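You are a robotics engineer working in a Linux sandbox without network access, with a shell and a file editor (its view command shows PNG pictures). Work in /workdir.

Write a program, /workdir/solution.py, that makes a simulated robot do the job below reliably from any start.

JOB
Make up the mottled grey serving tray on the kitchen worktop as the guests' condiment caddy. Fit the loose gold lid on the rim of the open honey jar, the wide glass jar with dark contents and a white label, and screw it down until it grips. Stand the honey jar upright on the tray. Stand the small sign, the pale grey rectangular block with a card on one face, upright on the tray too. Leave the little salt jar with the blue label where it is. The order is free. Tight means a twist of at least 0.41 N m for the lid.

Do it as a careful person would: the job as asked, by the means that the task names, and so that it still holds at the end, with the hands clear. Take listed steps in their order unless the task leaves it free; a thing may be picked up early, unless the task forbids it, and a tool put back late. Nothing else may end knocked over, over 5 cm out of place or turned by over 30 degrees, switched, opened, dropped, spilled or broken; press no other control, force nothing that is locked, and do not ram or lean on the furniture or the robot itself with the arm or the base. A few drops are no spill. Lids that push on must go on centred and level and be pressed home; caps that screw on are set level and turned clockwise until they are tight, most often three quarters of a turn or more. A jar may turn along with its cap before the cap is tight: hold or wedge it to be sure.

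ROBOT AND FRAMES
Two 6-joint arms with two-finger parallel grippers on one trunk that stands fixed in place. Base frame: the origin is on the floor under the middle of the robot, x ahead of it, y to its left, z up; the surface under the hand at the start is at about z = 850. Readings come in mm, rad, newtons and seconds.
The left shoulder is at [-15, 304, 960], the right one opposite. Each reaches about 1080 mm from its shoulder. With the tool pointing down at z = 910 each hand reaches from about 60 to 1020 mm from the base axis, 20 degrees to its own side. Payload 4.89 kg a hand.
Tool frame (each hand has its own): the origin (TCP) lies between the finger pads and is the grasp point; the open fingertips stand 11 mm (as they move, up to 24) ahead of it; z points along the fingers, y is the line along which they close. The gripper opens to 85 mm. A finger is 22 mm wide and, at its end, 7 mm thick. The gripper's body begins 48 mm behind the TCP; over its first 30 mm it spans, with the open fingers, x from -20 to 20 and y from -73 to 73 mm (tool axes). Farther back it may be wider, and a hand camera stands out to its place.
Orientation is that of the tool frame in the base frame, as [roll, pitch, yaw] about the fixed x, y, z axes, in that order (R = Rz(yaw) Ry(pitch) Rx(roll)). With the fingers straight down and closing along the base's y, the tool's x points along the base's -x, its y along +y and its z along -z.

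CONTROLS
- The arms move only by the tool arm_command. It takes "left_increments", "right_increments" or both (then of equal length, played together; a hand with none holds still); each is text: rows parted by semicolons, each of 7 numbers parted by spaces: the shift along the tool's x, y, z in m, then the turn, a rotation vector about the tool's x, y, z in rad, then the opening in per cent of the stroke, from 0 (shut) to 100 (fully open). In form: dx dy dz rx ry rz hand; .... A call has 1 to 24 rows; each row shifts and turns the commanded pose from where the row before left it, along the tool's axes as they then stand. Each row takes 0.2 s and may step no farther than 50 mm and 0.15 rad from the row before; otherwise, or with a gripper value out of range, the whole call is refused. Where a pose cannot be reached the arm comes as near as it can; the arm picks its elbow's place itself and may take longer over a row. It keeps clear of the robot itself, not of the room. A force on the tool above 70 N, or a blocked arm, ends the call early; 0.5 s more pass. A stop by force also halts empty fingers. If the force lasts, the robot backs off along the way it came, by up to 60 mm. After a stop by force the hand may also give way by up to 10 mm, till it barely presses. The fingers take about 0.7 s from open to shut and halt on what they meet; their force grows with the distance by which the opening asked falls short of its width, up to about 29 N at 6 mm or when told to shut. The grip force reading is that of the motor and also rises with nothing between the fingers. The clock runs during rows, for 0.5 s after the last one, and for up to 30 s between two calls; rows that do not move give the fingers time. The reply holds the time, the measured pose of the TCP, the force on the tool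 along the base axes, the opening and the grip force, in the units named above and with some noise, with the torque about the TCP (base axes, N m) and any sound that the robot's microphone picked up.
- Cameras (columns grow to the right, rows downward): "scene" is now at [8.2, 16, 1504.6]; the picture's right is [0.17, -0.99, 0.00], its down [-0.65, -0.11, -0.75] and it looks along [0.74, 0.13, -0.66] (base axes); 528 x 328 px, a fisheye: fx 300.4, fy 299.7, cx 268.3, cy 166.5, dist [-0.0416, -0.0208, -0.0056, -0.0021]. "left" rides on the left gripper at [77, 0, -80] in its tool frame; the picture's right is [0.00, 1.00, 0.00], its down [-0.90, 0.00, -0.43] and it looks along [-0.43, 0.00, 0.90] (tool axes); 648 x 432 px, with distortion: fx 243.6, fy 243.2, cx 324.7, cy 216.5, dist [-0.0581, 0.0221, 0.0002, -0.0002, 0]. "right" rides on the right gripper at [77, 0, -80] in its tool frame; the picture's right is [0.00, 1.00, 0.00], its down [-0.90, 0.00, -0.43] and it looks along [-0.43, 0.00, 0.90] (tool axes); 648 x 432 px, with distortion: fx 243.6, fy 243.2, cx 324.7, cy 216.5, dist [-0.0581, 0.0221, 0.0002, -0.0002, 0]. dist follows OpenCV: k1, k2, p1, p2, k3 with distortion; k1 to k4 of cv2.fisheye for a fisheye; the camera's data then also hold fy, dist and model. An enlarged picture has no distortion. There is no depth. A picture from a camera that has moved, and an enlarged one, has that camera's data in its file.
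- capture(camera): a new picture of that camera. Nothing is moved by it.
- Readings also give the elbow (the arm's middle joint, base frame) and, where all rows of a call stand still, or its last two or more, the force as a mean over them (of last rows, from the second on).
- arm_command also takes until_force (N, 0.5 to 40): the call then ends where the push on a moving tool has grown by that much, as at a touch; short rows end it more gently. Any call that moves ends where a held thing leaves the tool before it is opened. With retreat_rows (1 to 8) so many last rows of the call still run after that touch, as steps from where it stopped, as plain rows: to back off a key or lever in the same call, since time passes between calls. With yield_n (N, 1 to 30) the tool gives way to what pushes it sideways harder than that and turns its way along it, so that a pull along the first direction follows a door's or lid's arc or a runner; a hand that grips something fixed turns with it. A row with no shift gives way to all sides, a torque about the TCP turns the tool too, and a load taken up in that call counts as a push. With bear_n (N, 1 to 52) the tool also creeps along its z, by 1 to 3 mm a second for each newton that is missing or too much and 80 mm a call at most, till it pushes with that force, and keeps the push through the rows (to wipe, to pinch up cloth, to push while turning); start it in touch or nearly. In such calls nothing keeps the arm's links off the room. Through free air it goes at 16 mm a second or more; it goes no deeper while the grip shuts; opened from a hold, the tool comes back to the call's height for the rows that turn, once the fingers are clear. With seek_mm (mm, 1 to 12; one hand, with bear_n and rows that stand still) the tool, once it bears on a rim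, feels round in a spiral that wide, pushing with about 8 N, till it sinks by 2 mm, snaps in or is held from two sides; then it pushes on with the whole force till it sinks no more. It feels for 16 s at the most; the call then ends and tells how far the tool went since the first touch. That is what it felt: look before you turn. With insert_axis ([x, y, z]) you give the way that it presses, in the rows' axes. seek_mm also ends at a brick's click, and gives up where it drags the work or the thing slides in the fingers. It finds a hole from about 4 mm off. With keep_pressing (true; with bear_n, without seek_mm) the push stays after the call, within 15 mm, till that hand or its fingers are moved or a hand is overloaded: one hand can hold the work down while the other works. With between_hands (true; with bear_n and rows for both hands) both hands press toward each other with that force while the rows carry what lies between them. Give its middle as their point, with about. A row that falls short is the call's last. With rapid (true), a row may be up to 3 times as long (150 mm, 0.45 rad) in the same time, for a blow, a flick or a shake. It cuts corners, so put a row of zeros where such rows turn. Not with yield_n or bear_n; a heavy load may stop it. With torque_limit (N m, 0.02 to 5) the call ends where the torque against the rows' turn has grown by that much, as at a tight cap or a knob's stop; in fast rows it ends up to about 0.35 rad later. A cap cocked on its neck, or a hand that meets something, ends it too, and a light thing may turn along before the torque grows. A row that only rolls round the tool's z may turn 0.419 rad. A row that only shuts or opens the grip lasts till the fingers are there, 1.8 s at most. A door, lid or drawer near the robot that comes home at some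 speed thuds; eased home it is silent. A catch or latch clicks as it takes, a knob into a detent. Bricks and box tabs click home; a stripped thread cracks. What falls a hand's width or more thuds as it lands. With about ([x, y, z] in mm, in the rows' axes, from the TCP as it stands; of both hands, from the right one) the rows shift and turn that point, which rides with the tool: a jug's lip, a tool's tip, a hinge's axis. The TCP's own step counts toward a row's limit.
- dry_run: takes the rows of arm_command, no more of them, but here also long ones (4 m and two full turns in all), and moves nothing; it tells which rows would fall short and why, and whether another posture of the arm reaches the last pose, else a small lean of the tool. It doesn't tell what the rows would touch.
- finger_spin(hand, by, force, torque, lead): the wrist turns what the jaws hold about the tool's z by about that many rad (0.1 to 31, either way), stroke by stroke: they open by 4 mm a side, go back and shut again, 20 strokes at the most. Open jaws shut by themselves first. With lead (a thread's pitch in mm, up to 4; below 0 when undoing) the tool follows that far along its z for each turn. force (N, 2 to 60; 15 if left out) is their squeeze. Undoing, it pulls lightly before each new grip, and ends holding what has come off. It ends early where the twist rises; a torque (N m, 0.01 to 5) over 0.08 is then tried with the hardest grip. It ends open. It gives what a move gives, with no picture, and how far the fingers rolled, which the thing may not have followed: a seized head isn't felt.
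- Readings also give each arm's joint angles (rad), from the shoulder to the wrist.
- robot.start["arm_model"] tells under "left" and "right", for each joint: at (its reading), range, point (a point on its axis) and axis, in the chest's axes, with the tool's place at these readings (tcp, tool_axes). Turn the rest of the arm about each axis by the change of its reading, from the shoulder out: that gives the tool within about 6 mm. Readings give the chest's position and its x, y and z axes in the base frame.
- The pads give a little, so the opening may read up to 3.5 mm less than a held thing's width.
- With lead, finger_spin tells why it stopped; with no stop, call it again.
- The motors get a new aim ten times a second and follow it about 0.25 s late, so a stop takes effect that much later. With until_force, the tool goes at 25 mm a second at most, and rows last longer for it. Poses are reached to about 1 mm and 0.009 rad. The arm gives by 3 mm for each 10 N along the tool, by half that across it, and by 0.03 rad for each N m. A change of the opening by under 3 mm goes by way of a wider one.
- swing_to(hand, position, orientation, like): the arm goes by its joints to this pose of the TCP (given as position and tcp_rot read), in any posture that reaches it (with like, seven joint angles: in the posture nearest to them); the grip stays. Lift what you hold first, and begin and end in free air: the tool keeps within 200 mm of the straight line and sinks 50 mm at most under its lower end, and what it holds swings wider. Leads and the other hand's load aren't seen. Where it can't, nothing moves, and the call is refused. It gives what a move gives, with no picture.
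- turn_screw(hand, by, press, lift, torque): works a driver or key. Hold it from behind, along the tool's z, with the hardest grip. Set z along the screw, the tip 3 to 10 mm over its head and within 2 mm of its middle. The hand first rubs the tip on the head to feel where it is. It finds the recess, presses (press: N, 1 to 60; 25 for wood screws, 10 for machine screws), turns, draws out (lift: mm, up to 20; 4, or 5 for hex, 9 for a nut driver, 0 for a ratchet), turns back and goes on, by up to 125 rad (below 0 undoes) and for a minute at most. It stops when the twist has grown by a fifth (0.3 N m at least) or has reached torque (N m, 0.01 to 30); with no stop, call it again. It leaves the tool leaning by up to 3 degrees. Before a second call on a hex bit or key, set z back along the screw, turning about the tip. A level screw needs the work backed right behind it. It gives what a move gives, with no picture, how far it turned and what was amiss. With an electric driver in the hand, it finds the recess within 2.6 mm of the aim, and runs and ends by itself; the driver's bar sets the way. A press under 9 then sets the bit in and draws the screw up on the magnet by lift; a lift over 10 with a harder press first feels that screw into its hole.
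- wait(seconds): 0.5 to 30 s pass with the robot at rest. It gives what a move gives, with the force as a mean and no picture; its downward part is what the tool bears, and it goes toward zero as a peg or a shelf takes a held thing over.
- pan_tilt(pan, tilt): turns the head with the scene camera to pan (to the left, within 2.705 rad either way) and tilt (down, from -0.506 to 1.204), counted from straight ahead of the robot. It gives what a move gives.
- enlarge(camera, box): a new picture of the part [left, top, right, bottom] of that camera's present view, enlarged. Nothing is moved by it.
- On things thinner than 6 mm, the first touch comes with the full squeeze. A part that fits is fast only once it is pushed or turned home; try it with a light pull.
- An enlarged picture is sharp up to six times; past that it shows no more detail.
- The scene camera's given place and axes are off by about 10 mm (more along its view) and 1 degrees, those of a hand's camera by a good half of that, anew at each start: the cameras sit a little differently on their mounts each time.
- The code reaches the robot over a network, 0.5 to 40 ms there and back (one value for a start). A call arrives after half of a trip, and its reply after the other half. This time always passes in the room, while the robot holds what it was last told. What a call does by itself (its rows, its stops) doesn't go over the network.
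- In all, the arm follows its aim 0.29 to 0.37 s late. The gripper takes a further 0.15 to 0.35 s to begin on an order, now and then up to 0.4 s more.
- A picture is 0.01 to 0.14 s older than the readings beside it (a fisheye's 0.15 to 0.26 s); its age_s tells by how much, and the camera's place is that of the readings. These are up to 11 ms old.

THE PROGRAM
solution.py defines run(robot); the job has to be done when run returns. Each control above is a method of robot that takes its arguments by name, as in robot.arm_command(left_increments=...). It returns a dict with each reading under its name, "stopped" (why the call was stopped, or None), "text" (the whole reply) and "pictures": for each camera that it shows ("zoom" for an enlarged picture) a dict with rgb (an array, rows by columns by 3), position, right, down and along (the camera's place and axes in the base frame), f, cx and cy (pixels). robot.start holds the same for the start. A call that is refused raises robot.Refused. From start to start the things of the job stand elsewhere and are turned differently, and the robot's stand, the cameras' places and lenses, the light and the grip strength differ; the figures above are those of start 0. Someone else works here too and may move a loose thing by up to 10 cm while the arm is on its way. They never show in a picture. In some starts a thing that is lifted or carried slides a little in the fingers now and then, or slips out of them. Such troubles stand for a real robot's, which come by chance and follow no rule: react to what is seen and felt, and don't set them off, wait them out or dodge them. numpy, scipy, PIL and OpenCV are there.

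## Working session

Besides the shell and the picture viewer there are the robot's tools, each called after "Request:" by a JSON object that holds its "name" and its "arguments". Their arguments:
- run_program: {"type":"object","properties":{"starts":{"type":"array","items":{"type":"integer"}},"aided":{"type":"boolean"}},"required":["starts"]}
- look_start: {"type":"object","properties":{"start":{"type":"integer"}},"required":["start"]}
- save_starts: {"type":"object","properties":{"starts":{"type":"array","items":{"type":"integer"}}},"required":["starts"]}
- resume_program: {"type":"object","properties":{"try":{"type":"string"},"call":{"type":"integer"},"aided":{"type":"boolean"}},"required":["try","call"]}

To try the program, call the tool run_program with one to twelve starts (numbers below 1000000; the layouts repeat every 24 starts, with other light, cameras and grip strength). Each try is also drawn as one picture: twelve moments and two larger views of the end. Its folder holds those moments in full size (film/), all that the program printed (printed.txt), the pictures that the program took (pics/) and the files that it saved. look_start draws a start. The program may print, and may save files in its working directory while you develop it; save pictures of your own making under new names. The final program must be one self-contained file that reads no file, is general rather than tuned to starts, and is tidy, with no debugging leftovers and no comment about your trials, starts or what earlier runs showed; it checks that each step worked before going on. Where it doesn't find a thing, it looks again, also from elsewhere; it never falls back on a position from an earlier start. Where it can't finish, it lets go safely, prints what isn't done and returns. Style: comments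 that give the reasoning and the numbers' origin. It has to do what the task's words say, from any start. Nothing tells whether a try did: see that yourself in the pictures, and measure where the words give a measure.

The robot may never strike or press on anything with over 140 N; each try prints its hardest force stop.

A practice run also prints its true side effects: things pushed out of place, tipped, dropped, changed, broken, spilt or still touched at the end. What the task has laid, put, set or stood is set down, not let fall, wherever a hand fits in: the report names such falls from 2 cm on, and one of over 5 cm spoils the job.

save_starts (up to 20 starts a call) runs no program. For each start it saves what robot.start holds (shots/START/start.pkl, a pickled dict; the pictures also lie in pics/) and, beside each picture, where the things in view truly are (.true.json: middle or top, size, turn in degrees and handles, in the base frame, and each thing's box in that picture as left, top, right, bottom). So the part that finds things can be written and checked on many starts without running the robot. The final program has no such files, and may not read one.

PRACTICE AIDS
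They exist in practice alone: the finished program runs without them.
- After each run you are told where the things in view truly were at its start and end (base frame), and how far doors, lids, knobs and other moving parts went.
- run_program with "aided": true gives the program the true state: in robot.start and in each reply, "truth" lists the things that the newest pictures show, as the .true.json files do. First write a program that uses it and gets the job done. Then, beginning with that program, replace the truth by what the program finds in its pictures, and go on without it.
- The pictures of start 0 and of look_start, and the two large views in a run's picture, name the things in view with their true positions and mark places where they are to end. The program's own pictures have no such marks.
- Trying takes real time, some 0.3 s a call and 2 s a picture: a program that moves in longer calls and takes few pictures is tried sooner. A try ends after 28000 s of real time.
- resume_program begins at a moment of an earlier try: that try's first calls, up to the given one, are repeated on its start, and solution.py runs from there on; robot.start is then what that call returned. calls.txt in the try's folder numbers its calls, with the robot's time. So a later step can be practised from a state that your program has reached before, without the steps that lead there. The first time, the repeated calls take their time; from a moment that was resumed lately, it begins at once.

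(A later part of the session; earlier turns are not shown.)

```bash
cd /workdir && ls && wc -l src/* && ls runs | tail -20 && cat runs/016_start16/printed.txt
```

```text
build.sh
dbg.py
ds.py
ed.py
exp.py
exp_common.py
exp_data.py
explib.py
geo.py
geo2.py
layouts.py
mont.py
pics
plib.py
runs
shots
show.py
solution.py
src
start0
t_balls.py
t_centre.py
t_find.py
t_fp.py
t_ik.py
t_maps.py
t_park.py
t_plain.py
t_prof.py
t_rings.py
t_show.py
t_sign.py
vlib.py
vshow.py
  108 src/a_head.py
  115 src/b_arm.py
  256 src/c_motion.py
  268 src/d_vision.py
  191 src/e_chart.py
  283 src/f_plan.py
  453 src/g_job.py
 1674 total
009_start46
009_start47
010_start10
011_start21
011_start4
012_start21
013_start0
013_start1
013_start16
013_start2
013_start21
013_start3
013_start4
013_start6
014_start21
015_start21
016_start16
016_start2
016_start21
016_start6
[133] Setback: the left hand stopped 183 mm short: stopped in row 4 (left hand): the held thing left the tool; the c
[170] Setback: the lid has not been found.
[204] Setback: the lid has not been found.
[239] Setback: the lid has not been found.
[273] Setback: the lid has not been found.
[306] Setback: the lid has not been found.
[361] Setback: the left fingers shut to 53 mm, not 60.
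[424] Setback: the left fingers shut to 53 mm, not 60.
[483] Setback: the left fingers shut to 53 mm, not 60.
[543] Setback: the left fingers shut to 53 mm, not 60.
[602] Setback: the left fingers shut to 53 mm, not 60.
[661] Setback: the left fingers shut to 53 mm, not 60.
[752] Not done: the lid is not on the jar; the lid is not tight.
cpu 113s views 140 twist 0.00 jar: margin 50 foot 854.0 tilt 0; sign: margin 59 foot 854.0 tilt 0; lid over jar 70.0 tilt 26
```

```bash
cd /workdir && cat src/a_head.py src/b_arm.py src/c_motion.py
```

```text
"""Make up the condiment caddy: close the honey jar, then stand it and the sign on the tray.

Lengths are in mm, angles in rad, forces in N and twists in N m, all in the base frame.

A hand pose is (x, y, z, heading, tilt). The fingers always close along a level line, so
that what they hold stays upright. The heading is the side on which the hand camera stands
out; a positive tilt leans the fingers toward that side, which turns the camera up.
"""
from collections import Counter
from dataclasses import dataclass, replace
from functools import partial

import cv2
import numpy as np
from scipy.spatial.transform import Rotation

WORKTOP = 850.0                 # height of the worktop, as given with the job
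TRAY_FLOOR = WORKTOP + 4.0      # the tray's bottom is 4 mm thick
UP = np.array([0.0, 0.0, 1.0])

# Outer sizes of the things: length, width, height. The jar's height includes its lid.
SIZE = {
    "tray": (260.0, 420.0, 16.0),
    "sign": (120.0, 40.0, 115.0),
    "jar": (70.0, 70.0, 100.0),
    "lid": (60.0, 60.0, 14.0),
    "salt": (44.0, 44.0, 85.0),
}
WEIGHT = {"jar": 4.8, "sign": 1.5}      # as the wrist feels them
ROUND = ("jar", "lid", "salt")
CORNER = {"tray": 62.0, "sign": 0.0, **{kind: SIZE[kind][0] / 2 for kind in ROUND}}     # radii


class Setback(Exception):
    """A step did not work; the hands are made safe and the scene is looked at afresh."""


def wrap(angle):
    return (angle + np.pi) % (2 * np.pi) - np.pi


def ramp(values, zero_at, one_at):
    return np.clip((values - zero_at) / (one_at - zero_at), 0, 1)


def level(angle):
    """Level unit vectors at these bearings."""
    return np.stack([np.cos(angle), np.sin(angle), np.zeros_like(angle)], -1)


def bearing(vector):
    return np.arctan2(vector[..., 1], vector[..., 0])


def grid(*axes):
    """Every combination of the given values, one to a row."""
    return np.stack(np.meshgrid(*axes, indexing="ij"), -1).reshape(-1, len(axes)).astype(float)


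@dataclass
class Thing:
    """An upright thing: the middle of its foot, the bearing of its length, and how far off that may be."""
    kind: str
    x: float
    y: float
    z: float = WORKTOP
    yaw: float = 0.0
    error: float = 0.0

    @property
    def foot(self):
        return np.array([self.x, self.y, self.z])

    @property
    def top(self):
        return self.z + SIZE[self.kind][2]

    @property
    def sides(self):
        """The directions of its length and width."""
        return level(self.yaw + np.r_[0, np.pi / 2])

    @property
    def outline(self):
        """Points round the foot and round the top."""
        length, width, height = SIZE[self.kind]
        if self.kind in ROUND:
            ring = length / 2 * level(np.arange(12) * np.pi / 6)
        else:
            own = grid(np.linspace(-0.5, 0.5, 7), np.linspace(-0.5, 0.5, int(width / 60) + 2))
            ring = own[np.abs(own).max(1) == 0.5] * (length, width) @ self.sides
        return self.foot + np.concatenate([ring, ring + height * UP])

    def beyond_edge(self, points):
        """Level distance of points from the thing's footprint; below zero inside it."""
        own = np.abs((points - self.foot) @ self.sides.T) - np.array(SIZE[self.kind][:2]) / 2 + CORNER[self.kind]
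        return box_distance(own[..., 0], own[..., 1]) - CORNER[self.kind]

    def distance(self, points):
        """The least distance that points may have from the thing; below zero inside it."""
        return box_distance(self.beyond_edge(points) - self.error, points[..., 2] - self.top)


def box_distance(a, b):
    """Joins the distances beyond two faces that are square to each other."""
    return np.hypot(np.maximum(a, 0), np.maximum(b, 0)) + np.minimum(np.maximum(a, b), 0)


# ---------------------------------------------------------------------------- the arms

# Link lengths as arm_model gives them: upper arm, forearm, the wrist's sideways offset,
# the wrist link, and from the wrist's centre to the TCP.
UPPER_ARM, FOREARM, OFFSET, WRIST, HAND = 425.0, 392.0, 134.0, 100.0, 242.0
STROKE = 85.0                   # the gripper's full opening
SPARE_REACH = 10.0              # arm_model is good to 6 mm, and a straight elbow is unsteady
SPARE_TURN = 0.06               # kept from the ends of each joint's range
CLEAR, ROOMY = 6.0, 30.0        # the least planned gap to anything, and the gap that is aimed for
HIGH = WORKTOP + 175.0          # TCP height at which the hand passes over all the things


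def tool_axes(poses):
    """Rotation matrices (tool x, y, z as columns) of hand poses."""
    ahead = level(poses[..., 3])
    cos, sin = np.cos(poses[..., 4:5]), np.sin(poses[..., 4:5])
    x, z = ahead * cos + UP * sin, ahead * sin - UP * cos
    return np.stack([x, np.cross(z, x), z], -1)


def shifted(poses, by):
    moved = np.array(poses, float)
    moved[..., :3] += by
    return moved


def backed(poses, distance):
    """The poses drawn back along the fingers."""
    return shifted(poses, -distance * tool_axes(poses)[..., 2])


def raised(poses, height=HIGH):
    return shifted(poses, np.maximum(height - poses[..., 2:3], 0) * UP)


def tip_reach(gap):
    """How far the fingertips stand ahead of the TCP: 11 mm open, 24 mm shut, on a 57 mm link."""
    return np.sqrt(57.0 ** 2 - (gap / 2 - 5.0) ** 2) - 32.0


def hand_balls(gap):
    """Balls (x, y, z, radius in tool axes) that enclose the hand; the fingers come first."""
    pad, tip = gap / 2 + 4, tip_reach(gap)
    fingers = [(x, s * pad, z, 5.0) for s in (-1, 1) for x in (-7, 7) for z in (tip - 5, tip - 18)]
    links = [(0, s * y, z, r) for s in (-1, 1)
             for y, z, r in ((pad + 9, tip - 38, 14), (pad + 12, -48, 16), (56, -70, 18))]
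    palm = [(x, y, -56, 8.0) for x in (-13, 0, 13) for y in (-24, 0, 24)]
    body = [(0, 0, -82, 27)] + [(0, 0, z, 41) for z in (-115, -145, -180, -210)]
    camera = [(80, 0, -90, 26), (55, 0, -115, 14)]
    return np.array(fingers + links + palm + body + camera, float)


FINGER_BALLS = 14               # so many of hand_balls belong to the fingers and their links


def through(*poses):
    """Poses at close steps along straight lines through the given ones."""
    path = [np.array([poses[0]], float)]
    for a, b in zip(poses, poses[1:]):
        steps = max(np.linalg.norm(b[:3] - a[:3]) / 12.0, np.abs(b[3:] - a[3:]).max() / 0.07, 1)
        path.append(np.linspace(a, b, int(np.ceil(steps)) + 1)[1:])
    return np.concatenate(path)


class Kinematics:
    """Closed-form joint angles of one arm, for planning many poses at once.

    The elbow is always up. With the wrist unflipped the arm reaches farthest with the tool
    pointing down; flipped, the wrist lies above a level tool and so clears the worktop.
    """

    def __init__(self, start, side):
        model = start["arm_model"][side]
        self.base = np.array(start["chest position"]) + model["point"][0]
        self.range = np.array(model["range"])
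        self.mirror = 1.0 if side == "right" else -1.0

    def solve(self, poses, flipped=False):
        """Joint angles, the reach left over (below zero: no solution) and balls round the arm."""
        axes = tool_axes(poses)
        x, z = axes[..., 0], axes[..., 2]
        centre = poses[..., :3] - HAND * z - self.base
        radius = np.maximum(np.hypot(centre[..., 0], centre[..., 1]), OFFSET + 1)
        azimuth = bearing(centre) - self.mirror * np.arcsin(OFFSET / radius)
        out, aside = level(azimuth), self.mirror * level(azimuth + np.pi / 2)
        sign = -1.0 if flipped else 1.0
        pitch = sign * np.arccos(np.clip((z * aside).sum(-1), -1, 1))
        lean = np.arctan2(-sign * z[..., 2], sign * (z * out).sum(-1))
        link = out * np.sin(lean)[..., None] + UP * np.cos(lean)[..., None]
        wrist = centre - WRIST * link - OFFSET * aside
        span = np.linalg.norm(wrist, axis=-1)
        bend = np.arccos(np.clip((span ** 2 - UPPER_ARM ** 2 - FOREARM ** 2)
                                 / (2 * UPPER_ARM * FOREARM), -1, 1))
        lift = (np.arctan2((wrist * out).sum(-1), wrist[..., 2])
                - np.arctan2(FOREARM * np.sin(bend), UPPER_ARM + FOREARM * np.cos(bend)))
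        middle = self.range[4].mean()
        nod = wrap(lift + bend + np.pi / 2 - lean - middle) + middle
        roll = self.mirror * np.arctan2((np.cross(x, link) * z).sum(-1), -(x * link).sum(-1))
        joints = np.stack([self.mirror * azimuth, lift, 0 * lift, bend, nod, pitch, roll], -1)

        room = np.minimum(joints - self.range[:, 0], self.range[:, 1] - joints)
        within = np.delete(room, 2, -1).min(-1) > SPARE_TURN        # joint 3 is a dummy
        # Near a straight wrist, or near the base axis, small steps need large joint turns.
        steady = (np.abs(np.sin(pitch)) > 0.35) & (radius > 280)
        spare = np.where(within & steady, UPPER_ARM + FOREARM - span - SPARE_REACH, -1.0)

        elbow = UPPER_ARM * (out * np.sin(lift)[..., None] + UP * np.cos(lift)[..., None])
        parts = [(centre - 15 * z, 50), (centre + 25 * link, 44), (centre - 55 * link, 46),
                 (centre - WRIST * link, 60), (wrist + 65 * aside, 46), (wrist, 62),
                 (elbow, 75), (elbow + 150 * aside, 80)]
        parts += [(wrist + (elbow - wrist) * k / 6, 48) for k in range(1, 6)]
        places = np.stack([place for place, _ in parts], -2) + self.base
        return joints, spare, (places, np.array([size for _, size in parts], float))


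# Wall cupboards hang 470 mm above the worktop, from about 980 mm from the robot's axis on.
HEADROOM, HEADROOM_FROM = WORKTOP + 455.0, 940.0
# Paces, in mm and rad to a row of 0.2 s. SLOW is the most at which a touch can end a move.
FAST, GENTLE, SLOW, CREEP = (40.0, 0.13), (18.0, 0.08), (5.0, 0.04), (2.0, 0.02)
STILL = [[0.0] * 6]


@dataclass
class Balls:
    """An arm as an obstacle."""
    places: np.ndarray
    radii: np.ndarray

    def distance(self, points):
        """Distance of points from the nearest ball; far ones are only known to be far."""
        flat = points.reshape(-1, 3)
        outside = np.maximum(np.maximum(flat.min(0) - self.places, self.places - flat.max(0)), 0)
        least = np.full(points.shape[:-1], 150.0)
        near = np.linalg.norm(outside, axis=1) - self.radii < 150
        for place, radius in zip(self.places[near], self.radii[near]):
            least = np.minimum(least, np.linalg.norm(points - place, axis=-1) - radius)
        return least


class Link:
    """The robot's controls, with the newest readings at hand."""

    def __init__(self, robot):
        self.robot = robot
        self.readings = robot.start

    def call(self, control, **arguments):
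        try:
            reply = getattr(self.robot, control)(**arguments)
        except self.robot.Refused as refusal:
            raise Setback(f"{control} was refused: {refusal}") from refusal
        if "time_s" in reply:
            self.readings = reply
        return reply


class Arm:
    """Moves one arm and checks poses for it."""

    def __init__(self, link, side):
        self.link, self.side = link, side
        self.kinematics = Kinematics(link.robot.start, side)
        self.opening = STROKE       # the gap that the fingers were last told
        # At rest the hand hangs 440 mm from the arm's base, 28 degrees outward: there
        # neither hand nor elbow stands between the head camera and the worktop.
        outward = -self.kinematics.mirror * np.radians(28)
        x, y, _ = self.kinematics.base + 440 * level(outward)
        self.rest = np.array([x, y, HIGH + 20, outward + np.pi, 0.0])
        self.resting = self.body(self.rest, STROKE)
        # The wrist flips in the free air straight ahead of the arm's base. Flipped, the hand
        # points 50 degrees inward, away from the tap.
        centre = self.kinematics.base + [400, 0, 200]
        self.flipping = {False: np.array([*centre[:2], HIGH + 70, self.rest[3], 0.0]),
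                         True: backed(np.array([*centre, self.kinematics.mirror * np.radians(50), 1.3]), -HAND)}

    def reading(self, name):
        return np.array(self.link.readings[f"{self.side}_{name}"], float)

    @property
    def axes(self):
        return Rotation.from_euler("xyz", self.reading("tcp_rot")).as_matrix()

    @property
    def pose(self):
        axes = self.axes
        return np.array([*self.reading("position"), np.arctan2(axes[0, 1], -axes[1, 1]),
                         np.arctan2(axes[2, 0], -axes[2, 2])])

    @property
    def flipped(self):
        return bool(self.reading("joint angles")[5] < 0)

    @property
    def gap(self):
        return float(self.reading("finger_gap"))

    def holds(self, width):
        """Whether the shut fingers are on something that wide; the pads give by up to 3.5 mm."""
        return -5.0 < self.gap - width < 3.5

    def balls(self, poses, hand, flipped=None):
        """Joint angles, spare reach, and the places and radii of the hand's and arm's balls."""
        flipped = self.flipped if flipped is None else flipped
        joints, spare, (places, radii) = self.kinematics.solve(poses, flipped)
        carried = poses[..., None, :3] + hand[:, :3] @ np.swapaxes(tool_axes(poses), -1, -2)
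        return joints, spare, np.concatenate([carried, places], -2), np.r_[hand[:, 3], radii]

    def body(self, pose=None, gap=None):
        """The arm as an obstacle, by default as it stands."""
        hand = hand_balls(self.gap if gap is None else gap)
        return Balls(*self.balls(self.pose if pose is None else pose, hand)[2:])

    def room(self, poses, obstacles, hand, flipped=None):
        """The least gap to anything at each pose; below zero where the pose is out of reach.

        The fingers may come near the worktop. Balls without a radius are the outline of a
        carried thing, which may touch both worktop and tray.
        """
        flipped = self.flipped if flipped is None else flipped
        room = np.full(len(poses), -1.0)
        reached = self.kinematics.solve(poses, flipped)[1] > 0
        if reached.any():
            _, _, places, radii = self.balls(poses[reached], hand, flipped)
            carried = np.where(radii == 0, np.inf, 0)
            over = places[..., 2] - radii - WORKTOP + carried
            over[:, :FINGER_BALLS] += ROOMY
            outside = np.hypot(places[..., 0], places[..., 1]) + radii - HEADROOM_FROM
            gaps = np.minimum(over, np.maximum(HEADROOM - places[..., 2] - radii, -outside) + ROOMY / 2)
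            for obstacle in obstacles:
                exempt = carried if getattr(obstacle, "kind", None) == "tray" else 0
                gaps = np.minimum(gaps, obstacle.distance(places) - radii + exempt)
            room[reached] = gaps.min(-1)
        return room

    def strain(self, stages, obstacles, hand, flipped=None):
        """A cost for each of many choices that take the hand through several poses.

        It is 0 for a roomy choice, about 1 for a tight one and infinite for an impossible one.
        """
        cost = np.zeros(len(stages[0]))
        for poses in stages:
            left = np.isfinite(cost)
            joints, spare, _ = self.kinematics.solve(poses[left], self.flipped if flipped is None else flipped)
            room = self.room(poses[left], obstacles, hand, flipped)
            tight = (1.5 * ramp(room, ROOMY, 0) ** 2 + 0.5 * ramp(spare, 25, 0)
                     + 0.5 * ramp(np.abs(joints[:, 6]), 2.6, 3.0))
            cost[left] = np.where(room >= CLEAR, np.maximum(cost[left], tight), np.inf)
        return cost

    def roll(self, poses):
        """The last joint's angle at the poses; it grows as a hand that points down turns clockwise."""
        return self.kinematics.mirror * self.kinematics.solve(poses, self.flipped)[0][..., 6]

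    def unwound(self, poses, flipped=None):
        """The poses with whole turns added to their headings so that the last joint stays in range."""
        poses = np.array(poses, float)
        joints = self.kinematics.solve(poses, self.flipped if flipped is None else flipped)[0]
        expected = self.kinematics.mirror * (joints[:, 0] - joints[:, 6])
        expected += poses[0, 3] - expected[0]
        poses[:, 3] = expected + wrap(poses[:, 3] - expected)
        return poses

    def way_cost(self, poses, obstacles, hand, flipped=None):
        """A cost for the straight lines through the poses; infinite unless they are clear and in reach."""
        flipped = self.flipped if flipped is None else flipped
        path = through(*self.unwound(poses, flipped))
        joints, spare, _ = self.kinematics.solve(path, flipped)
        # The first few poses are where the hand is anyway; no joint may jump round its end.
        if (spare[3:] <= 0).any() or np.abs(np.diff(joints, axis=0)).max() > 0.5:
            return np.inf
        room = self.room(path, obstacles, hand, flipped)
        # A hand that stands tight already may still leave, as long as it comes no closer.
        if room.min() < min(CLEAR, room[0]) - 1.0:
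            return np.inf
        return (0.02 + 0.3 * ramp(room, ROOMY, 0) ** 2).sum()

    def passes(self, *arguments, **options):
        return np.isfinite(self.way_cost(*arguments, **options))

    def move(self, *poses, pace=FAST, **options):
        """Goes through the poses, easing in and out of each. Returns why it stopped, if it did."""
        stops = self.unwound([self.pose, *poses])
        position, axes = stops[0, :3], self.axes
        for a, b in zip(stops, stops[1:]):
            even = max(np.linalg.norm(b[:3] - a[:3]) / pace[0], np.linalg.norm(b[3:] - a[3:]) / pace[1])
            # The first and last rows are half as long as the others.
            steps = np.r_[0.5, np.ones(int(np.ceil(max(even - 1, 0)))), 0.5]
            rows = []
            for pose in a + np.outer(np.cumsum(steps) / steps.sum(), b - a):
                following = tool_axes(pose)
                rows.append([*(axes.T @ (pose[:3] - position) / 1000),
                             *Rotation.from_matrix(axes.T @ following).as_rotvec()])
                position, axes = pose[:3], following
            stopped = self.play(rows, **options)
            if stopped:
                return stopped
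        return None

    def play(self, rows, **options):
        """Sends rows of shifts and turns, 24 to a call. Returns why it stopped, if it did."""
        percent = 100 * self.opening / STROKE
        lines = [" ".join(f"{value:.6f}" for value in (*row, percent)) for row in rows]
        for first in range(0, len(lines), 24):
            increments = {f"{self.side}_increments": "; ".join(lines[first:first + 24])}
            stopped = self.link.call("arm_command", **increments, **options)["stopped"]
            if stopped:
                return stopped
        return None

    def go(self, *poses, pace=FAST, within=None, **options):
        """Moves, and insists on arriving; with within (mm), corrects what is left over."""
        for _ in range(3):
            stopped = self.move(*poses, pace=pace, **options)
            miss = np.linalg.norm(self.pose[:3] - poses[-1][:3])
            if stopped or miss > 12:
                raise Setback(f"the {self.side} hand stopped {miss:.0f} mm short: {stopped}")
            if within is None or miss < within:
                return
            poses = poses[-1:]

    def spin(self, angle, **options):
        """Turns the tool about its own axis; clockwise, seen from above, for a hand that points down."""
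        rows = int(abs(angle) / 0.27) + 1
        return self.play([[0, 0, 0, 0, 0, angle / rows]] * rows, **options)

    def twist(self):
        """The twist on the tool about the upright. One reading is good to 0.02 N m, so four are taken."""
        return np.mean([self.link.call("wait", seconds=0.5)[f"{self.side}_moment"][2] for _ in range(4)])

    def load(self):
        """The weight that the tool bears, good to 0.25 N."""
        return -self.link.call("wait", seconds=0.5)[f"{self.side}_mean force"][2]

    def fingers(self, gap):
        self.opening = float(np.clip(gap, 0, STROKE))
        self.play(STILL)

    def travel(self, goal, obstacles, hand=None, pace=FAST):
        """Goes to a pose over the top of the things, by way of the arm's easy middle if need be."""
        hand = hand_balls(self.opening) if hand is None else hand
        here = self.pose
        if np.linalg.norm(here[:3] - goal[:3]) < 1 and np.abs(wrap(here[3:] - goal[3:])).max() < 0.01:
            return
        inner = [[self.drawn_in(pose, by) for by in (0, 80, 200)] for pose in (here, goal)]
        ways = [[goal]] if min(here[2], goal[2]) >= HIGH - 55 or np.linalg.norm(here[:2] - goal[:2]) < 30 else []
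        ways += [[a, b, goal] for a in inner[0] for b in inner[1]]
        ways = [[pose for last, pose in zip([here, *way], way) if np.abs(pose - last).max() > 0.001] for way in ways]
        costs = [self.way_cost([here, *way], obstacles, hand) + 0.2 * len(way) for way in ways]
        if not np.isfinite(min(costs)):
            raise Setback(f"no clear way for the {self.side} hand")
        self.go(*ways[np.argmin(costs)], pace=pace)

    def drawn_in(self, pose, by):
        """The pose raised over the things and drawn toward the arm's base."""
        return shifted(raised(pose), -by * level(bearing(pose[:3] - self.kinematics.base)))

    def flip(self, flipped, obstacles):
        """Puts the wrist into one of its two postures."""
        if self.flipped == flipped:
            return
        self.travel(self.flipping[self.flipped], obstacles)
        pose = self.flipping[flipped]
        if self.room(pose[None], obstacles, hand_balls(STROKE), flipped)[0] < 2 * ROOMY:
            raise Setback(f"no room for the {self.side} wrist to flip")
        self.link.call("swing_to", hand=self.side, position=pose[:3].tolist(),
                       orientation=Rotation.from_matrix(tool_axes(pose)).as_euler("xyz").tolist(),
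                       like=self.kinematics.solve(pose, flipped)[0].tolist())
        if self.flipped != flipped or np.linalg.norm(self.pose[:3] - pose[:3]) > 12:
            raise Setback(f"the {self.side} wrist did not change its posture")
```

```bash
cd /workdir && cat src/d_vision.py src/e_chart.py
```

```text
# ---------------------------------------------------------------------------- seeing

NEAREST, FARTHEST = 400.0, 1250.0   # from the robot's axis: the worktop's edge, and beyond all reach
ENOUGH_SEEN = 0.6               # a match counts in full once this share of a thing is in sight


class Model:
    """What a kind of thing looks like: samples of its edges and of its coloured faces.

    An edge sample is a point, its direction and the normals of the two faces that meet
    there. A round model is always turned with its x axis toward the camera.
    """

    def __init__(self):
        self.edges = np.empty((0, 4, 3))
        self.patches = {}

    def edge(self, *parts):
        self.edges = np.concatenate([self.edges, np.stack(np.broadcast_arrays(*parts), 1)])
        return self

    def ring(self, radius, height, upper=UP):
        out = level(np.linspace(0, 2 * np.pi, 28, endpoint=False))
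        return self.edge(radius * out + height * UP, np.cross(UP, out), out, out if upper is None else upper)

    def flanks(self, radius, low, high):
        points = grid([0], [-radius, radius], np.linspace(low, high, 8))
        return self.edge(points, UP, level(np.zeros(1)), -level(np.zeros(1)))

    def patch(self, colour, points, normals=UP):
        both = np.stack(np.broadcast_arrays(points, normals), 1)
        self.patches[colour] = np.concatenate([self.patches.get(colour, both[:0]), both])
        return self

    def disc(self, colour, radius, height):
        polar = grid(np.linspace(0, 2 * np.pi, 8, endpoint=False), [0.45 * radius, 0.85 * radius])
        return self.patch(colour, level(polar[:, 0]) * polar[:, 1:] + height * UP)

    def band(self, colour, radius, low, high):
        spots = grid(np.linspace(-0.9, 0.9, 7), np.linspace(low, high, 4))
        return self.patch(colour, radius * level(spots[:, 0]) + spots[:, 1:] * UP, level(spots[:, 0]))

    def block(self, top_colour, side_colour, size):
        half = np.array(size) / 2
        for k in range(3):
            along, first, second = np.roll(np.eye(3), -k, axis=0)
            run = np.outer(np.linspace(-0.85, 0.85, int(size[k] / 12) + 1), along)
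            for a, b in grid([-1, 1], [-1, 1]):
                self.edge((run + a * first + b * second) * half + half[2] * UP, along, a * first, b * second)
            spots = grid([-0.75, -0.25, 0.25, 0.75], [-0.75, -0.25, 0.25, 0.75]) @ [first, second]
            for way in (-1, 1) if k < 2 else ():
                self.patch(side_colour, (spots + way * along) * half + half[2] * UP, way * along)
        return self.patch(top_colour, grid(np.linspace(-0.7, 0.7, 7), [-0.2, 0.2], [2]) * half)

    def dish(self, colour, size, corner):
        """A rectangle with round corners."""
        inner = np.array([size[0] / 2 - corner, size[1] / 2 - corner, 0])
        for quarter in np.arange(4) * np.pi / 2:
            out = level(quarter + np.linspace(0, np.pi / 2, 5))
            arc = np.sign(out[2]) * inner + corner * out + size[2] * UP
            self.edge(arc, np.cross(UP, out), UP, -UP)
            ahead = np.cross(UP, out[-1])
            side = np.outer(np.linspace(0.08, 0.92, 12) * 2 * np.abs(ahead @ inner), ahead)
            self.edge(arc[-1] + side, ahead, UP, -UP)
        spots = grid(np.linspace(-0.44, 0.44, 7), np.linspace(-0.46, 0.46, 11), [0.6]) * size
        return self.patch(colour, spots[np.linalg.norm(np.maximum(np.abs(spots) - inner, 0), axis=1) < corner])


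def jar_body():
    """The label, and the honey beside it, run from 7 to 60 mm; the shoulder begins at 68 mm."""
    return Model().ring(35, 60, None).ring(34, 7, None).flanks(35, 6, 66).band("honey or label", 35, 14, 54)


# Radii and heights are measured in enlarged pictures of the things.
MODELS = {
    "tray": Model().dish("mauve", SIZE["tray"], CORNER["tray"]),
    "sign": Model().block("plain pale", "pale", SIZE["sign"]),
    "jar": jar_body().ring(25, 96).ring(24, 82).disc("honey or dark", 16, 70),
    "shut jar": jar_body().ring(28.5, 99).ring(29.7, 86, None).disc("gold or glare", 28, 100),
    "lid": Model().ring(28.5, 13).ring(29.7, 0, None).disc("gold or glare", 28, 14),
    "salt": Model().ring(18.5, 85).ring(18.5, 68, None).ring(20, 4, None).flanks(18.5, 68, 85).flanks(21, 6, 58)
                   .disc("gold or glare", 17, 85).band("gold", 18.5, 72, 81).band("blue or salt", 22, 20, 52),
}


def colour_maps(rgb):
    """How much each pixel looks like each surface, from 0 to 1.

    Ratios between the channels are used, as brightness varies from start to start. The
    worktop, walls and floor are grey, so the picture's median hue is its colour cast.
    """
    soft = cv2.GaussianBlur(rgb.astype(np.float32), (0, 0), 0.8)
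    lit = soft[::4, ::4][(soft[::4, ::4].min(-1) > 20) & (soft[::4, ::4].max(-1) < 245)]
    cast = np.median(lit / lit.mean(-1, keepdims=True), 0) if len(lit) else np.ones(3)
    red, green, blue = np.moveaxis(soft / np.clip(cast, 0.93, 1.07).astype(np.float32), -1, 0)
    most, least = np.maximum(np.maximum(red, green), blue), np.minimum(np.minimum(red, green), blue)
    dull = 1 - ramp((most - least) / (most + 10), 0.22, 0.34)
    mauve = ramp(((red + blue) / 2 - green) / (green + 10), 0.0, 0.045) * dull * ramp(most, 40, 65)
    honey = ramp((red - np.maximum(green, blue)) / (red + 8), 0.06, 0.25) * (1 - ramp(green, 70, 110))
    white = ramp(least, 70, 120) * dull
    gold = ramp((np.minimum(red, green) - blue) / (most + 15), 0.08, 0.25) * ramp(green / (red + 1), 0.5, 0.62)
    bluish = (blue - red) / (blue + 20)
    pale = ramp(most, 55, 85) * dull * (1 - ramp(bluish, 0.06, 0.14))
    # Brightness changes by under 0.5 % a pixel on the sign, and by 1 to 5 % on the tray.
    shade = cv2.GaussianBlur(np.log(soft.mean(-1) + 14), (0, 0), 0.6)
    rough = cv2.medianBlur(np.hypot(cv2.Sobel(shade, -1, 1, 0), cv2.Sobel(shade, -1, 0, 1)) / 8, 5)
    return {
        "mauve": mauve,
        "pale": pale,
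        "plain pale": pale * (1 - 0.8 * ramp(rough, 0.007, 0.02)),
        "gold": gold,
        "gold or glare": np.maximum(gold * ramp(most, 40, 70), 0.7 * ramp(soft.min(-1), 200, 230)),
        "blue or salt": np.maximum(ramp(bluish, 0.25, 0.5), 0.6 * dull * ramp(most, 35, 60)),
        "honey or dark": np.maximum(honey, 0.7 * (1 - ramp(most, 50, 90))),
        "honey or label": np.maximum(honey, 0.8 * white),
    }


def edge_field(rgb):
    """Edge strength (0 to 1) times the cosine and sine of twice the edge normal's angle.

    The logarithm makes an edge between two dark things count as much as a bright one;
    0.04 a pixel is well above the slope of the worktop's mottling and the cameras' grain.
    """
    shade = cv2.GaussianBlur(np.log(rgb.astype(np.float32) + 14), (0, 0), 0.8)
    gx, gy = cv2.Sobel(shade, -1, 1, 0) / 8, cv2.Sobel(shade, -1, 0, 1) / 8
    cos, sin, energy = (cv2.GaussianBlur(part.mean(-1), (0, 0), 0.8)
                        for part in (gx * gx - gy * gy, 2 * gx * gy, gx * gx + gy * gy))
    weight = 1 / (energy + 0.04 ** 2)
    return np.dstack([cos * weight, sin * weight])


def read(image, pixels):
    """The image's values at pixels, interpolated."""
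    flat = pixels.reshape(-1, pixels.shape[-2], 2).astype(np.float32)
    values = [cv2.remap(image, flat[k:k + 30000], None, cv2.INTER_LINEAR) for k in range(0, len(flat), 30000)]
    return np.concatenate(values).reshape(pixels.shape[:-1] + image.shape[2:])


def mounting(picture):
    """The camera's place and its axes (right, down, along, as rows), as the picture's data give them."""
    return np.array(picture["position"], float), np.array([picture[name] for name in ("right", "down", "along")], float)


class View:
    """A picture, with the means to find things in it."""

    def __init__(self, camera, picture):
        self.camera, self.picture = camera, picture
        self.rgb = picture["rgb"]
        self.eye, self.axes = mounting(picture)
        self.colours = colour_maps(self.rgb)
        self.edges = edge_field(self.rgb)
        self.open = np.ones(self.rgb.shape[:2], np.float32)     # 0 where the robot is in the way

    def project(self, points):
        """Pixels of points; those behind the camera or far outside its field land off the picture."""
        own = (points - self.eye) @ self.axes.T
        flat = own[..., :2] / np.maximum(own[..., 2:], 1e-3)
        radius = np.maximum(np.linalg.norm(flat, axis=-1, keepdims=True), 1e-9)
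        lens, model = self.picture.get("dist"), self.picture.get("model")
        if model == "fisheye":
            angle = np.minimum(np.arctan(radius), 1.25)
            flat = flat * angle / radius * np.polyval([*lens[3::-1], 1], angle ** 2)
        elif model == "radial":
            flat = flat * np.polyval([lens[1], lens[0], 1], np.minimum(radius, 2.5) ** 2)
        focal = self.picture["f"], self.picture.get("fy", self.picture["f"])
        return np.clip(flat * focal + (self.picture["cx"], self.picture["cy"]), -3000, 3000)

    def blank(self, balls):
        """Marks the parts of the picture that these balls cover."""
        for place, radius in zip(balls.places, balls.radii):
            sight = place - self.eye
            if sight @ self.axes[2] > radius:
                across = np.linalg.svd(sight[None])[2][1:]
                outline = place + (radius + 4) * level(np.linspace(0, 2 * np.pi, 16))[:, :2] @ across
                cv2.fillConvexPoly(self.open, self.project(outline).round().astype(np.int32), 0)

    def clear_of(self, things):
        """1 in the parts of the picture that neither the robot nor these things take up."""
        clear = self.open.copy()
        for thing in things:
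            cv2.fillConvexPoly(clear, cv2.convexHull(self.project(thing.outline).round().astype(np.int32)), 0)
        return clear

    def in_sight(self, thing, clear):
        """The share of a thing that the picture would show."""
        middle = thing.outline.mean(0)
        return read(clear, self.project(middle + 0.85 * (thing.outline - middle))[None]).mean()

    def placed(self, name, poses):
        """The rotations of a model at poses (x, y, z, yaw), and the camera in its own axes."""
        toward = self.eye - poses[:, :3]
        yaw = poses[:, 3] if name in ("tray", "sign") else bearing(toward)
        turns = Rotation.from_rotvec(np.outer(yaw, UP)).as_matrix()
        return np.swapaxes(turns, 1, 2), toward[:, None] @ turns

    def colour_score(self, name, poses, clear):
        """How well a model's visible faces have their colours; one wrong face spoils the match."""
        turns, eye = self.placed(name, poses)
        logs = seen = whole = 0
        for colour, patch in MODELS[name].patches.items():
            sight = eye - patch[:, 0]
            facing = np.maximum((sight * patch[:, 1]).sum(-1) / np.linalg.norm(sight, axis=-1), 0)
            pixels = self.project(poses[:, None, :3] + patch[:, 0] @ turns)
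            weight = facing * read(clear, pixels)
            share = (weight * read(self.colours[colour], pixels)).sum(-1) / (weight.sum(-1) + 1e-6)
            logs, seen = logs + weight.mean(-1) * np.log(share + 0.02), seen + weight.mean(-1)
            whole = whole + facing.mean(-1)
        return np.exp(logs / (seen + 1e-6)) * np.minimum(seen / (ENOUGH_SEEN * whole + 1e-6), 1)

    def edge_score(self, name, poses, edges, clear):
        """The share of a model's visible outline that has a matching edge, at each pose."""
        turns, eye = self.placed(name, poses)
        point, along, first, second = np.moveaxis(MODELS[name].edges, 1, 0)
        faces = sum((((eye - point) * normal).sum(-1) > 0).astype(int) for normal in (first, second))
        pixels = self.project(poses[:, None, :3] + point @ turns)
        du, dv = np.moveaxis(self.project(poses[:, None, :3] + (point + along) @ turns) - pixels, -1, 0)
        length = np.hypot(du, dv) + 1e-9
        cos, sin = np.moveaxis(read(edges, pixels), -1, 0)
        match = -(cos * (du * du - dv * dv) + sin * 2 * du * dv) / length ** 2
        # Between two faces of the sign there is hardly an edge; its outline is what counts.
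        shown = length * ((faces == 1) + (0.2 if name == "sign" else 1.0) * (faces == 2))
        weight = shown * read(clear, pixels)
        return (weight * np.maximum(match, 0)).sum(-1) / (np.maximum(weight.sum(-1), ENOUGH_SEEN * shown.sum(-1)) + 1e-6)

    def find(self, name, guess, clear, reach, turn=np.pi / 2):
        """The best match within reach (mm) and turn (rad) of a guess, and its score from 0 to 1.

        The search goes from coarse to fine, with the edges blurred to match each grid.
        """
        half = max(SIZE[guess.kind][:2]) / 2
        step, turn = min(half / 3.5, reach / 2), 0.0 if guess.kind in ROUND else turn
        shifts, turns = (np.arange(-np.ceil(count), np.ceil(count) + 1) for count in (reach / step, turn * half / step))
        poses = [*guess.foot, guess.yaw] + grid(shifts, shifts, [0], turns / half) * step
        middles = self.project(poses[:, None, :3] + UP * SIZE[guess.kind][2] / 2)
        distance = np.hypot(poses[:, 0], poses[:, 1])
        poses = poses[(read(np.ones_like(clear), middles)[:, 0] > 0) & (distance > NEAREST) & (distance < FARTHEST)]
        while len(poses):
            colour = self.colour_score(name, poses, clear)
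            poses, colour = poses[colour > 0.2], colour[colour > 0.2]
            if not len(poses):
                break
            pixel = np.linalg.norm(poses[:, :3] - self.eye, axis=1).mean() / self.picture["f"]
            last = step < 0.7 * pixel
            edges = self.edges if last else cv2.GaussianBlur(self.edges, (0, 0), 0.5 * step / pixel)
            score = self.edge_score(name, poses, edges, clear) * colour
            best = poses[np.argsort(-score)[:30]]
            if last:
                return Thing(guess.kind, *best[0]), float(score.max())
            step /= 2
            near = grid([-1, 0, 1], [-1, 0, 1], [0], [-1 / half, 0, 1 / half] if turn else [0]) * step
            poses = np.unique((best[:, None] + near).reshape(-1, 4).round(4), axis=0)
        return guess, 0.0

    def centre(self, guess, height):
        """The middle of a round thing that is seen from straight above, to a fraction of a mm.

        All its rings are then concentric, so they add up best about the true middle.
        """
        shade = cv2.GaussianBlur(np.log(self.rgb.astype(np.float32) + 14), (0, 0), 0.6)
        rings = level(np.linspace(0, 2 * np.pi, 60, endpoint=False))[:, None] * np.arange(16, 33, 0.5)[:, None]
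        best = np.array([guess.x, guess.y, height])
        for step, count in ((0.8, 9), (0.12, 6)):
            middles = best + grid(np.arange(-count, count + 1), np.arange(-count, count + 1), [0]) * step
            slopes = np.tanh(np.diff(read(shade, self.project(middles[:, None, None] + rings)), axis=2) / 0.1)
            best = middles[(slopes.mean(1) ** 2).sum((1, 2)).argmax()]
        return replace(guess, x=best[0], y=best[1])
# ---------------------------------------------------------------------------- keeping track

class Chart:
    """Where the things stand and how the cameras sit on their mounts, as one Kalman filter.

    A camera that sits askew misplaces a thing differently from each side, so sightings
    from several sides give both the true place and the camera's error.
    """

    CAMERAS = {name: slice(6 * k, 6 * k + 6) for k, name in enumerate(("scene", "left", "right"))}
    # The order is also that of the search: each thing is masked out for those after it.
    THINGS = {kind: slice(18 + 3 * k, 21 + 3 * k) for k, kind in enumerate(("tray", "lid", "salt", "sign", "jar"))}
    MOVED = 4.5                 # standard deviations beyond which a sighting means a move

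    def __init__(self):
        # As given with the job: 10 mm (more along the view) and 1 degree, a good half for a hand.
        mount = np.array([10.0, 10.0, 15.0, 0.018, 0.018, 0.018])
        self.spread = np.diag(np.r_[mount, 0.6 * mount, 0.6 * mount, np.zeros(15)] ** 2)
        self.state = np.zeros(len(self.spread))
        self.known = set()

    def __getitem__(self, kind):
            raise Setback(f"the {kind} has not been found")
        own = self.THINGS[kind]
        x, y, yaw = self.state[own]
        thing = Thing(kind, x, y, WORKTOP, yaw, 2.5 * np.sqrt(np.linalg.eigvalsh(self.spread[own, own][:2, :2])[-1]))
        return replace(thing, z=self.ground(thing))

    def ground(self, thing):
        """The height of what a thing stands on."""
        on_tray = thing.kind != "tray" and "tray" in self.known and self["tray"].beyond_edge(thing.foot) < 0
        return TRAY_FLOOR if on_tray else WORKTOP

    def things(self, *but):
        return [self[kind] for kind in self.THINGS if kind in self.known and kind not in but]

    def place(self, thing, deviation):
        """Forgets where a thing was and puts it here."""
        own = self.THINGS[thing.kind]
        self.state[own] = thing.x, thing.y, thing.yaw
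        self.spread[own, :] = self.spread[:, own] = 0
        self.spread[own, own] = np.diag([1, 1, 1 / 60]) ** 2 * deviation ** 2
        self.known.add(thing.kind)

    def mounting(self, camera, picture):
        """The camera's place and axes, with its error taken out."""
        eye, axes = mounting(picture)
        shift, turn = self.state[self.CAMERAS[camera]].reshape(2, 3) @ axes
        return eye + shift, Rotation.from_rotvec(turn).apply(axes)

    def expect(self, view, thing, height, noise):
        """How a sighting (x, y, yaw) depends on the state, and its own variance."""
        sight = thing.foot + height * UP - view.eye
        # An error across the line of sight is stretched along the worktop.
        flatten = np.c_[np.eye(2), -sight[:2] / min(sight[2], -20.0)]
        effect = np.zeros((3, len(self.state)))
        effect[:, self.THINGS[thing.kind]] = np.eye(3)
        effect[:2, self.CAMERAS[view.camera]] = flatten @ np.r_[-view.axes, np.cross(sight, view.axes)].T
        variance = np.diag([0, 0, (0.02 + noise / SIZE[thing.kind][0]) ** 2])
        variance[:2, :2] = noise ** 2 * flatten @ flatten.T
        return effect, variance

    def slack(self, view, thing):
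        """How far from its charted place a thing may appear in a view without having moved."""
        effect, _ = self.expect(view, thing, SIZE[thing.kind][2] / 2, 0.0)
        return 8 + 3 * np.sqrt(np.linalg.eigvalsh((effect @ self.spread @ effect.T)[:2, :2])[-1])

    def surprise(self, seen):
        difference = np.array([seen.x, seen.y, seen.yaw]) - self.state[self.THINGS[seen.kind]]
        return np.r_[difference[:2], 0.0 if seen.kind in ROUND else wrap(2 * difference[2]) / 2]

    def agrees(self, view, seen, height, noise):
        """Whether a sighting fits the thing's charted place."""
        effect, variance = self.expect(view, seen, height, noise)
        surprise = self.surprise(seen)
        return (seen.kind in self.known
                and surprise @ np.linalg.solve(effect @ self.spread @ effect.T + variance, surprise) < self.MOVED ** 2)

    def add(self, view, seen, height, noise):
        """Takes in a sighting that rests on the thing's parts at this height."""
        if not self.agrees(view, seen, height, noise):
            self.place(seen, 300.0)
        effect, variance = self.expect(view, seen, height, noise)
        gain = np.linalg.solve(effect @ self.spread @ effect.T + variance, effect @ self.spread).T
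        rest = np.eye(len(self.state)) - gain @ effect
        self.state += gain @ self.surprise(seen)
        self.spread = rest @ self.spread @ rest.T + gain @ variance @ gain.T
        view.eye, view.axes = self.mounting(view.camera, view.picture)


# The least score that counts as a find: between those of true matches and of the best false ones.
LEAST_SCORE = {"tray": 0.5, "lid": 0.62, "salt": 0.36, "sign": 0.58, "jar": 0.32, "shut jar": 0.4}
PARTLY_SEEN, WELL_SEEN = 0.45, 0.7      # shares of a thing's outline that a view shows
SHOVE = 110.0                   # someone else may move a thing by 10 cm
HEAD_ZOOM = [132, 60, 396, 268]     # the middle half of the head's picture: 2 mm a pixel at the tray


class Eyes:
    """Takes pictures and keeps the chart up to date."""

    def __init__(self, link, arms):
        self.link, self.arms = link, arms
        self.chart = Chart()
        self.seen_close = set()     # the kinds that a hand's camera has seen since they were found
        self.lid_on = False
        self.grip = None            # how a hand holds a thing, while it does

    def model(self, kind):
        return "shut jar" if kind == "jar" and self.lid_on else kind

    def missing(self):
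        absent = {"lid"} if self.lid_on else set()
        absent |= {self.grip.kind} if self.grip else set()
        return [kind for kind in Chart.THINGS if kind not in self.chart.known | absent]

    def view(self, camera, box=None):
        # A picture is up to 0.26 s old, and an arm or the head takes a moment to settle.
        self.link.call("wait", seconds=0.5)
        reply = self.link.call("enlarge", camera=camera, box=box) if box else self.link.call("capture", camera=camera)
        view = View(camera, reply["pictures"]["zoom" if box else camera])
        view.eye, view.axes = self.chart.mounting(camera, view.picture)
        for arm in self.arms:
            view.blank(arm.body())
        return view

    def head_view(self, point, box=HEAD_ZOOM):
        sight = point - self.link.robot.start["pictures"]["scene"]["position"]
        self.link.call("pan_tilt", pan=float(bearing(sight)), tilt=float(np.arctan2(-sight[2], np.hypot(*sight[:2]))))
        return self.view("scene", box)

    def clear(self, view, kind):
        """The parts of the view in which a thing of this kind could show."""
        held = [self.grip.held()] if self.grip else []
        return view.clear_of(self.chart.things(kind, "tray") + held)

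    def sighting(self, view, seen):
        """A model's match as the chart takes it: good to 1.5 pixels, and the models to about 2 mm."""
        pixel = np.linalg.norm(seen.foot - view.eye) / view.picture["f"]
        return view, seen, SIZE[seen.kind][2] * 0.7, 2.0 + 1.5 * pixel

    def follow(self, view):
        """Checks the charted things against a view. Returns the kinds that it shows."""
        shown = set()
        for old in self.chart.things():
            name, clear = self.model(old.kind), self.clear(view, old.kind)
            share = view.in_sight(old, clear)
            if share < PARTLY_SEEN:
                continue
            slack = self.chart.slack(view, old)
            seen, score = view.find(name, old, clear, slack, 0.2)
            if score < LEAST_SCORE[name] + 0.2 and share > WELL_SEEN:
                elsewhere, better = view.find(name, old, clear, slack + SHOVE)
                if better > score + 0.15:
                    seen, score = elsewhere, better
            # Right where a thing is expected, a chance match is unlikely and less will do.
            # A move is believed only of a thing in full view: a part of it may fit in several ways.
            if self.chart.agrees(*self.sighting(view, seen)):
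                believed = score >= 0.7 * LEAST_SCORE[name]
            else:
                believed = score >= LEAST_SCORE[name] and view.in_sight(seen, clear) > WELL_SEEN
            if believed:
                shown.add(old.kind)
                if score >= LEAST_SCORE[name]:
                    self.chart.add(*self.sighting(view, seen))
        if view.camera != "scene":
            self.seen_close |= shown
        return shown

    def discover(self, view, kinds):
        """Searches a view for things that are not on the chart; the small ones stand round the tray."""
        for kind in kinds:
            if kind == "lid" and "jar" in self.chart.known and self.lid_lies_on_jar(view):
                self.lid_on = True
                continue
            if kind == "tray":
                guess, reach = Thing(kind, 0.0, 0.0), FARTHEST
            else:
                guess, reach = replace(self.chart["tray"], kind=kind), 600.0
            seen, score = view.find(self.model(kind), guess, self.clear(view, kind), reach)
            if score >= LEAST_SCORE[self.model(kind)]:
                self.chart.add(*self.sighting(view, seen))
                self.seen_close.discard(kind)

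    def lid_lies_on_jar(self, view):
        """Whether a lid that has slipped out of the fingers has landed on the jar."""
        jar, clear = self.chart["jar"], self.clear(view, "jar")
        bare, shut = (view.find(name, jar, clear, self.chart.slack(view, jar) + 15)[1] for name in ("jar", "shut jar"))
        return shut > max(bare, LEAST_SCORE["shut jar"])
```

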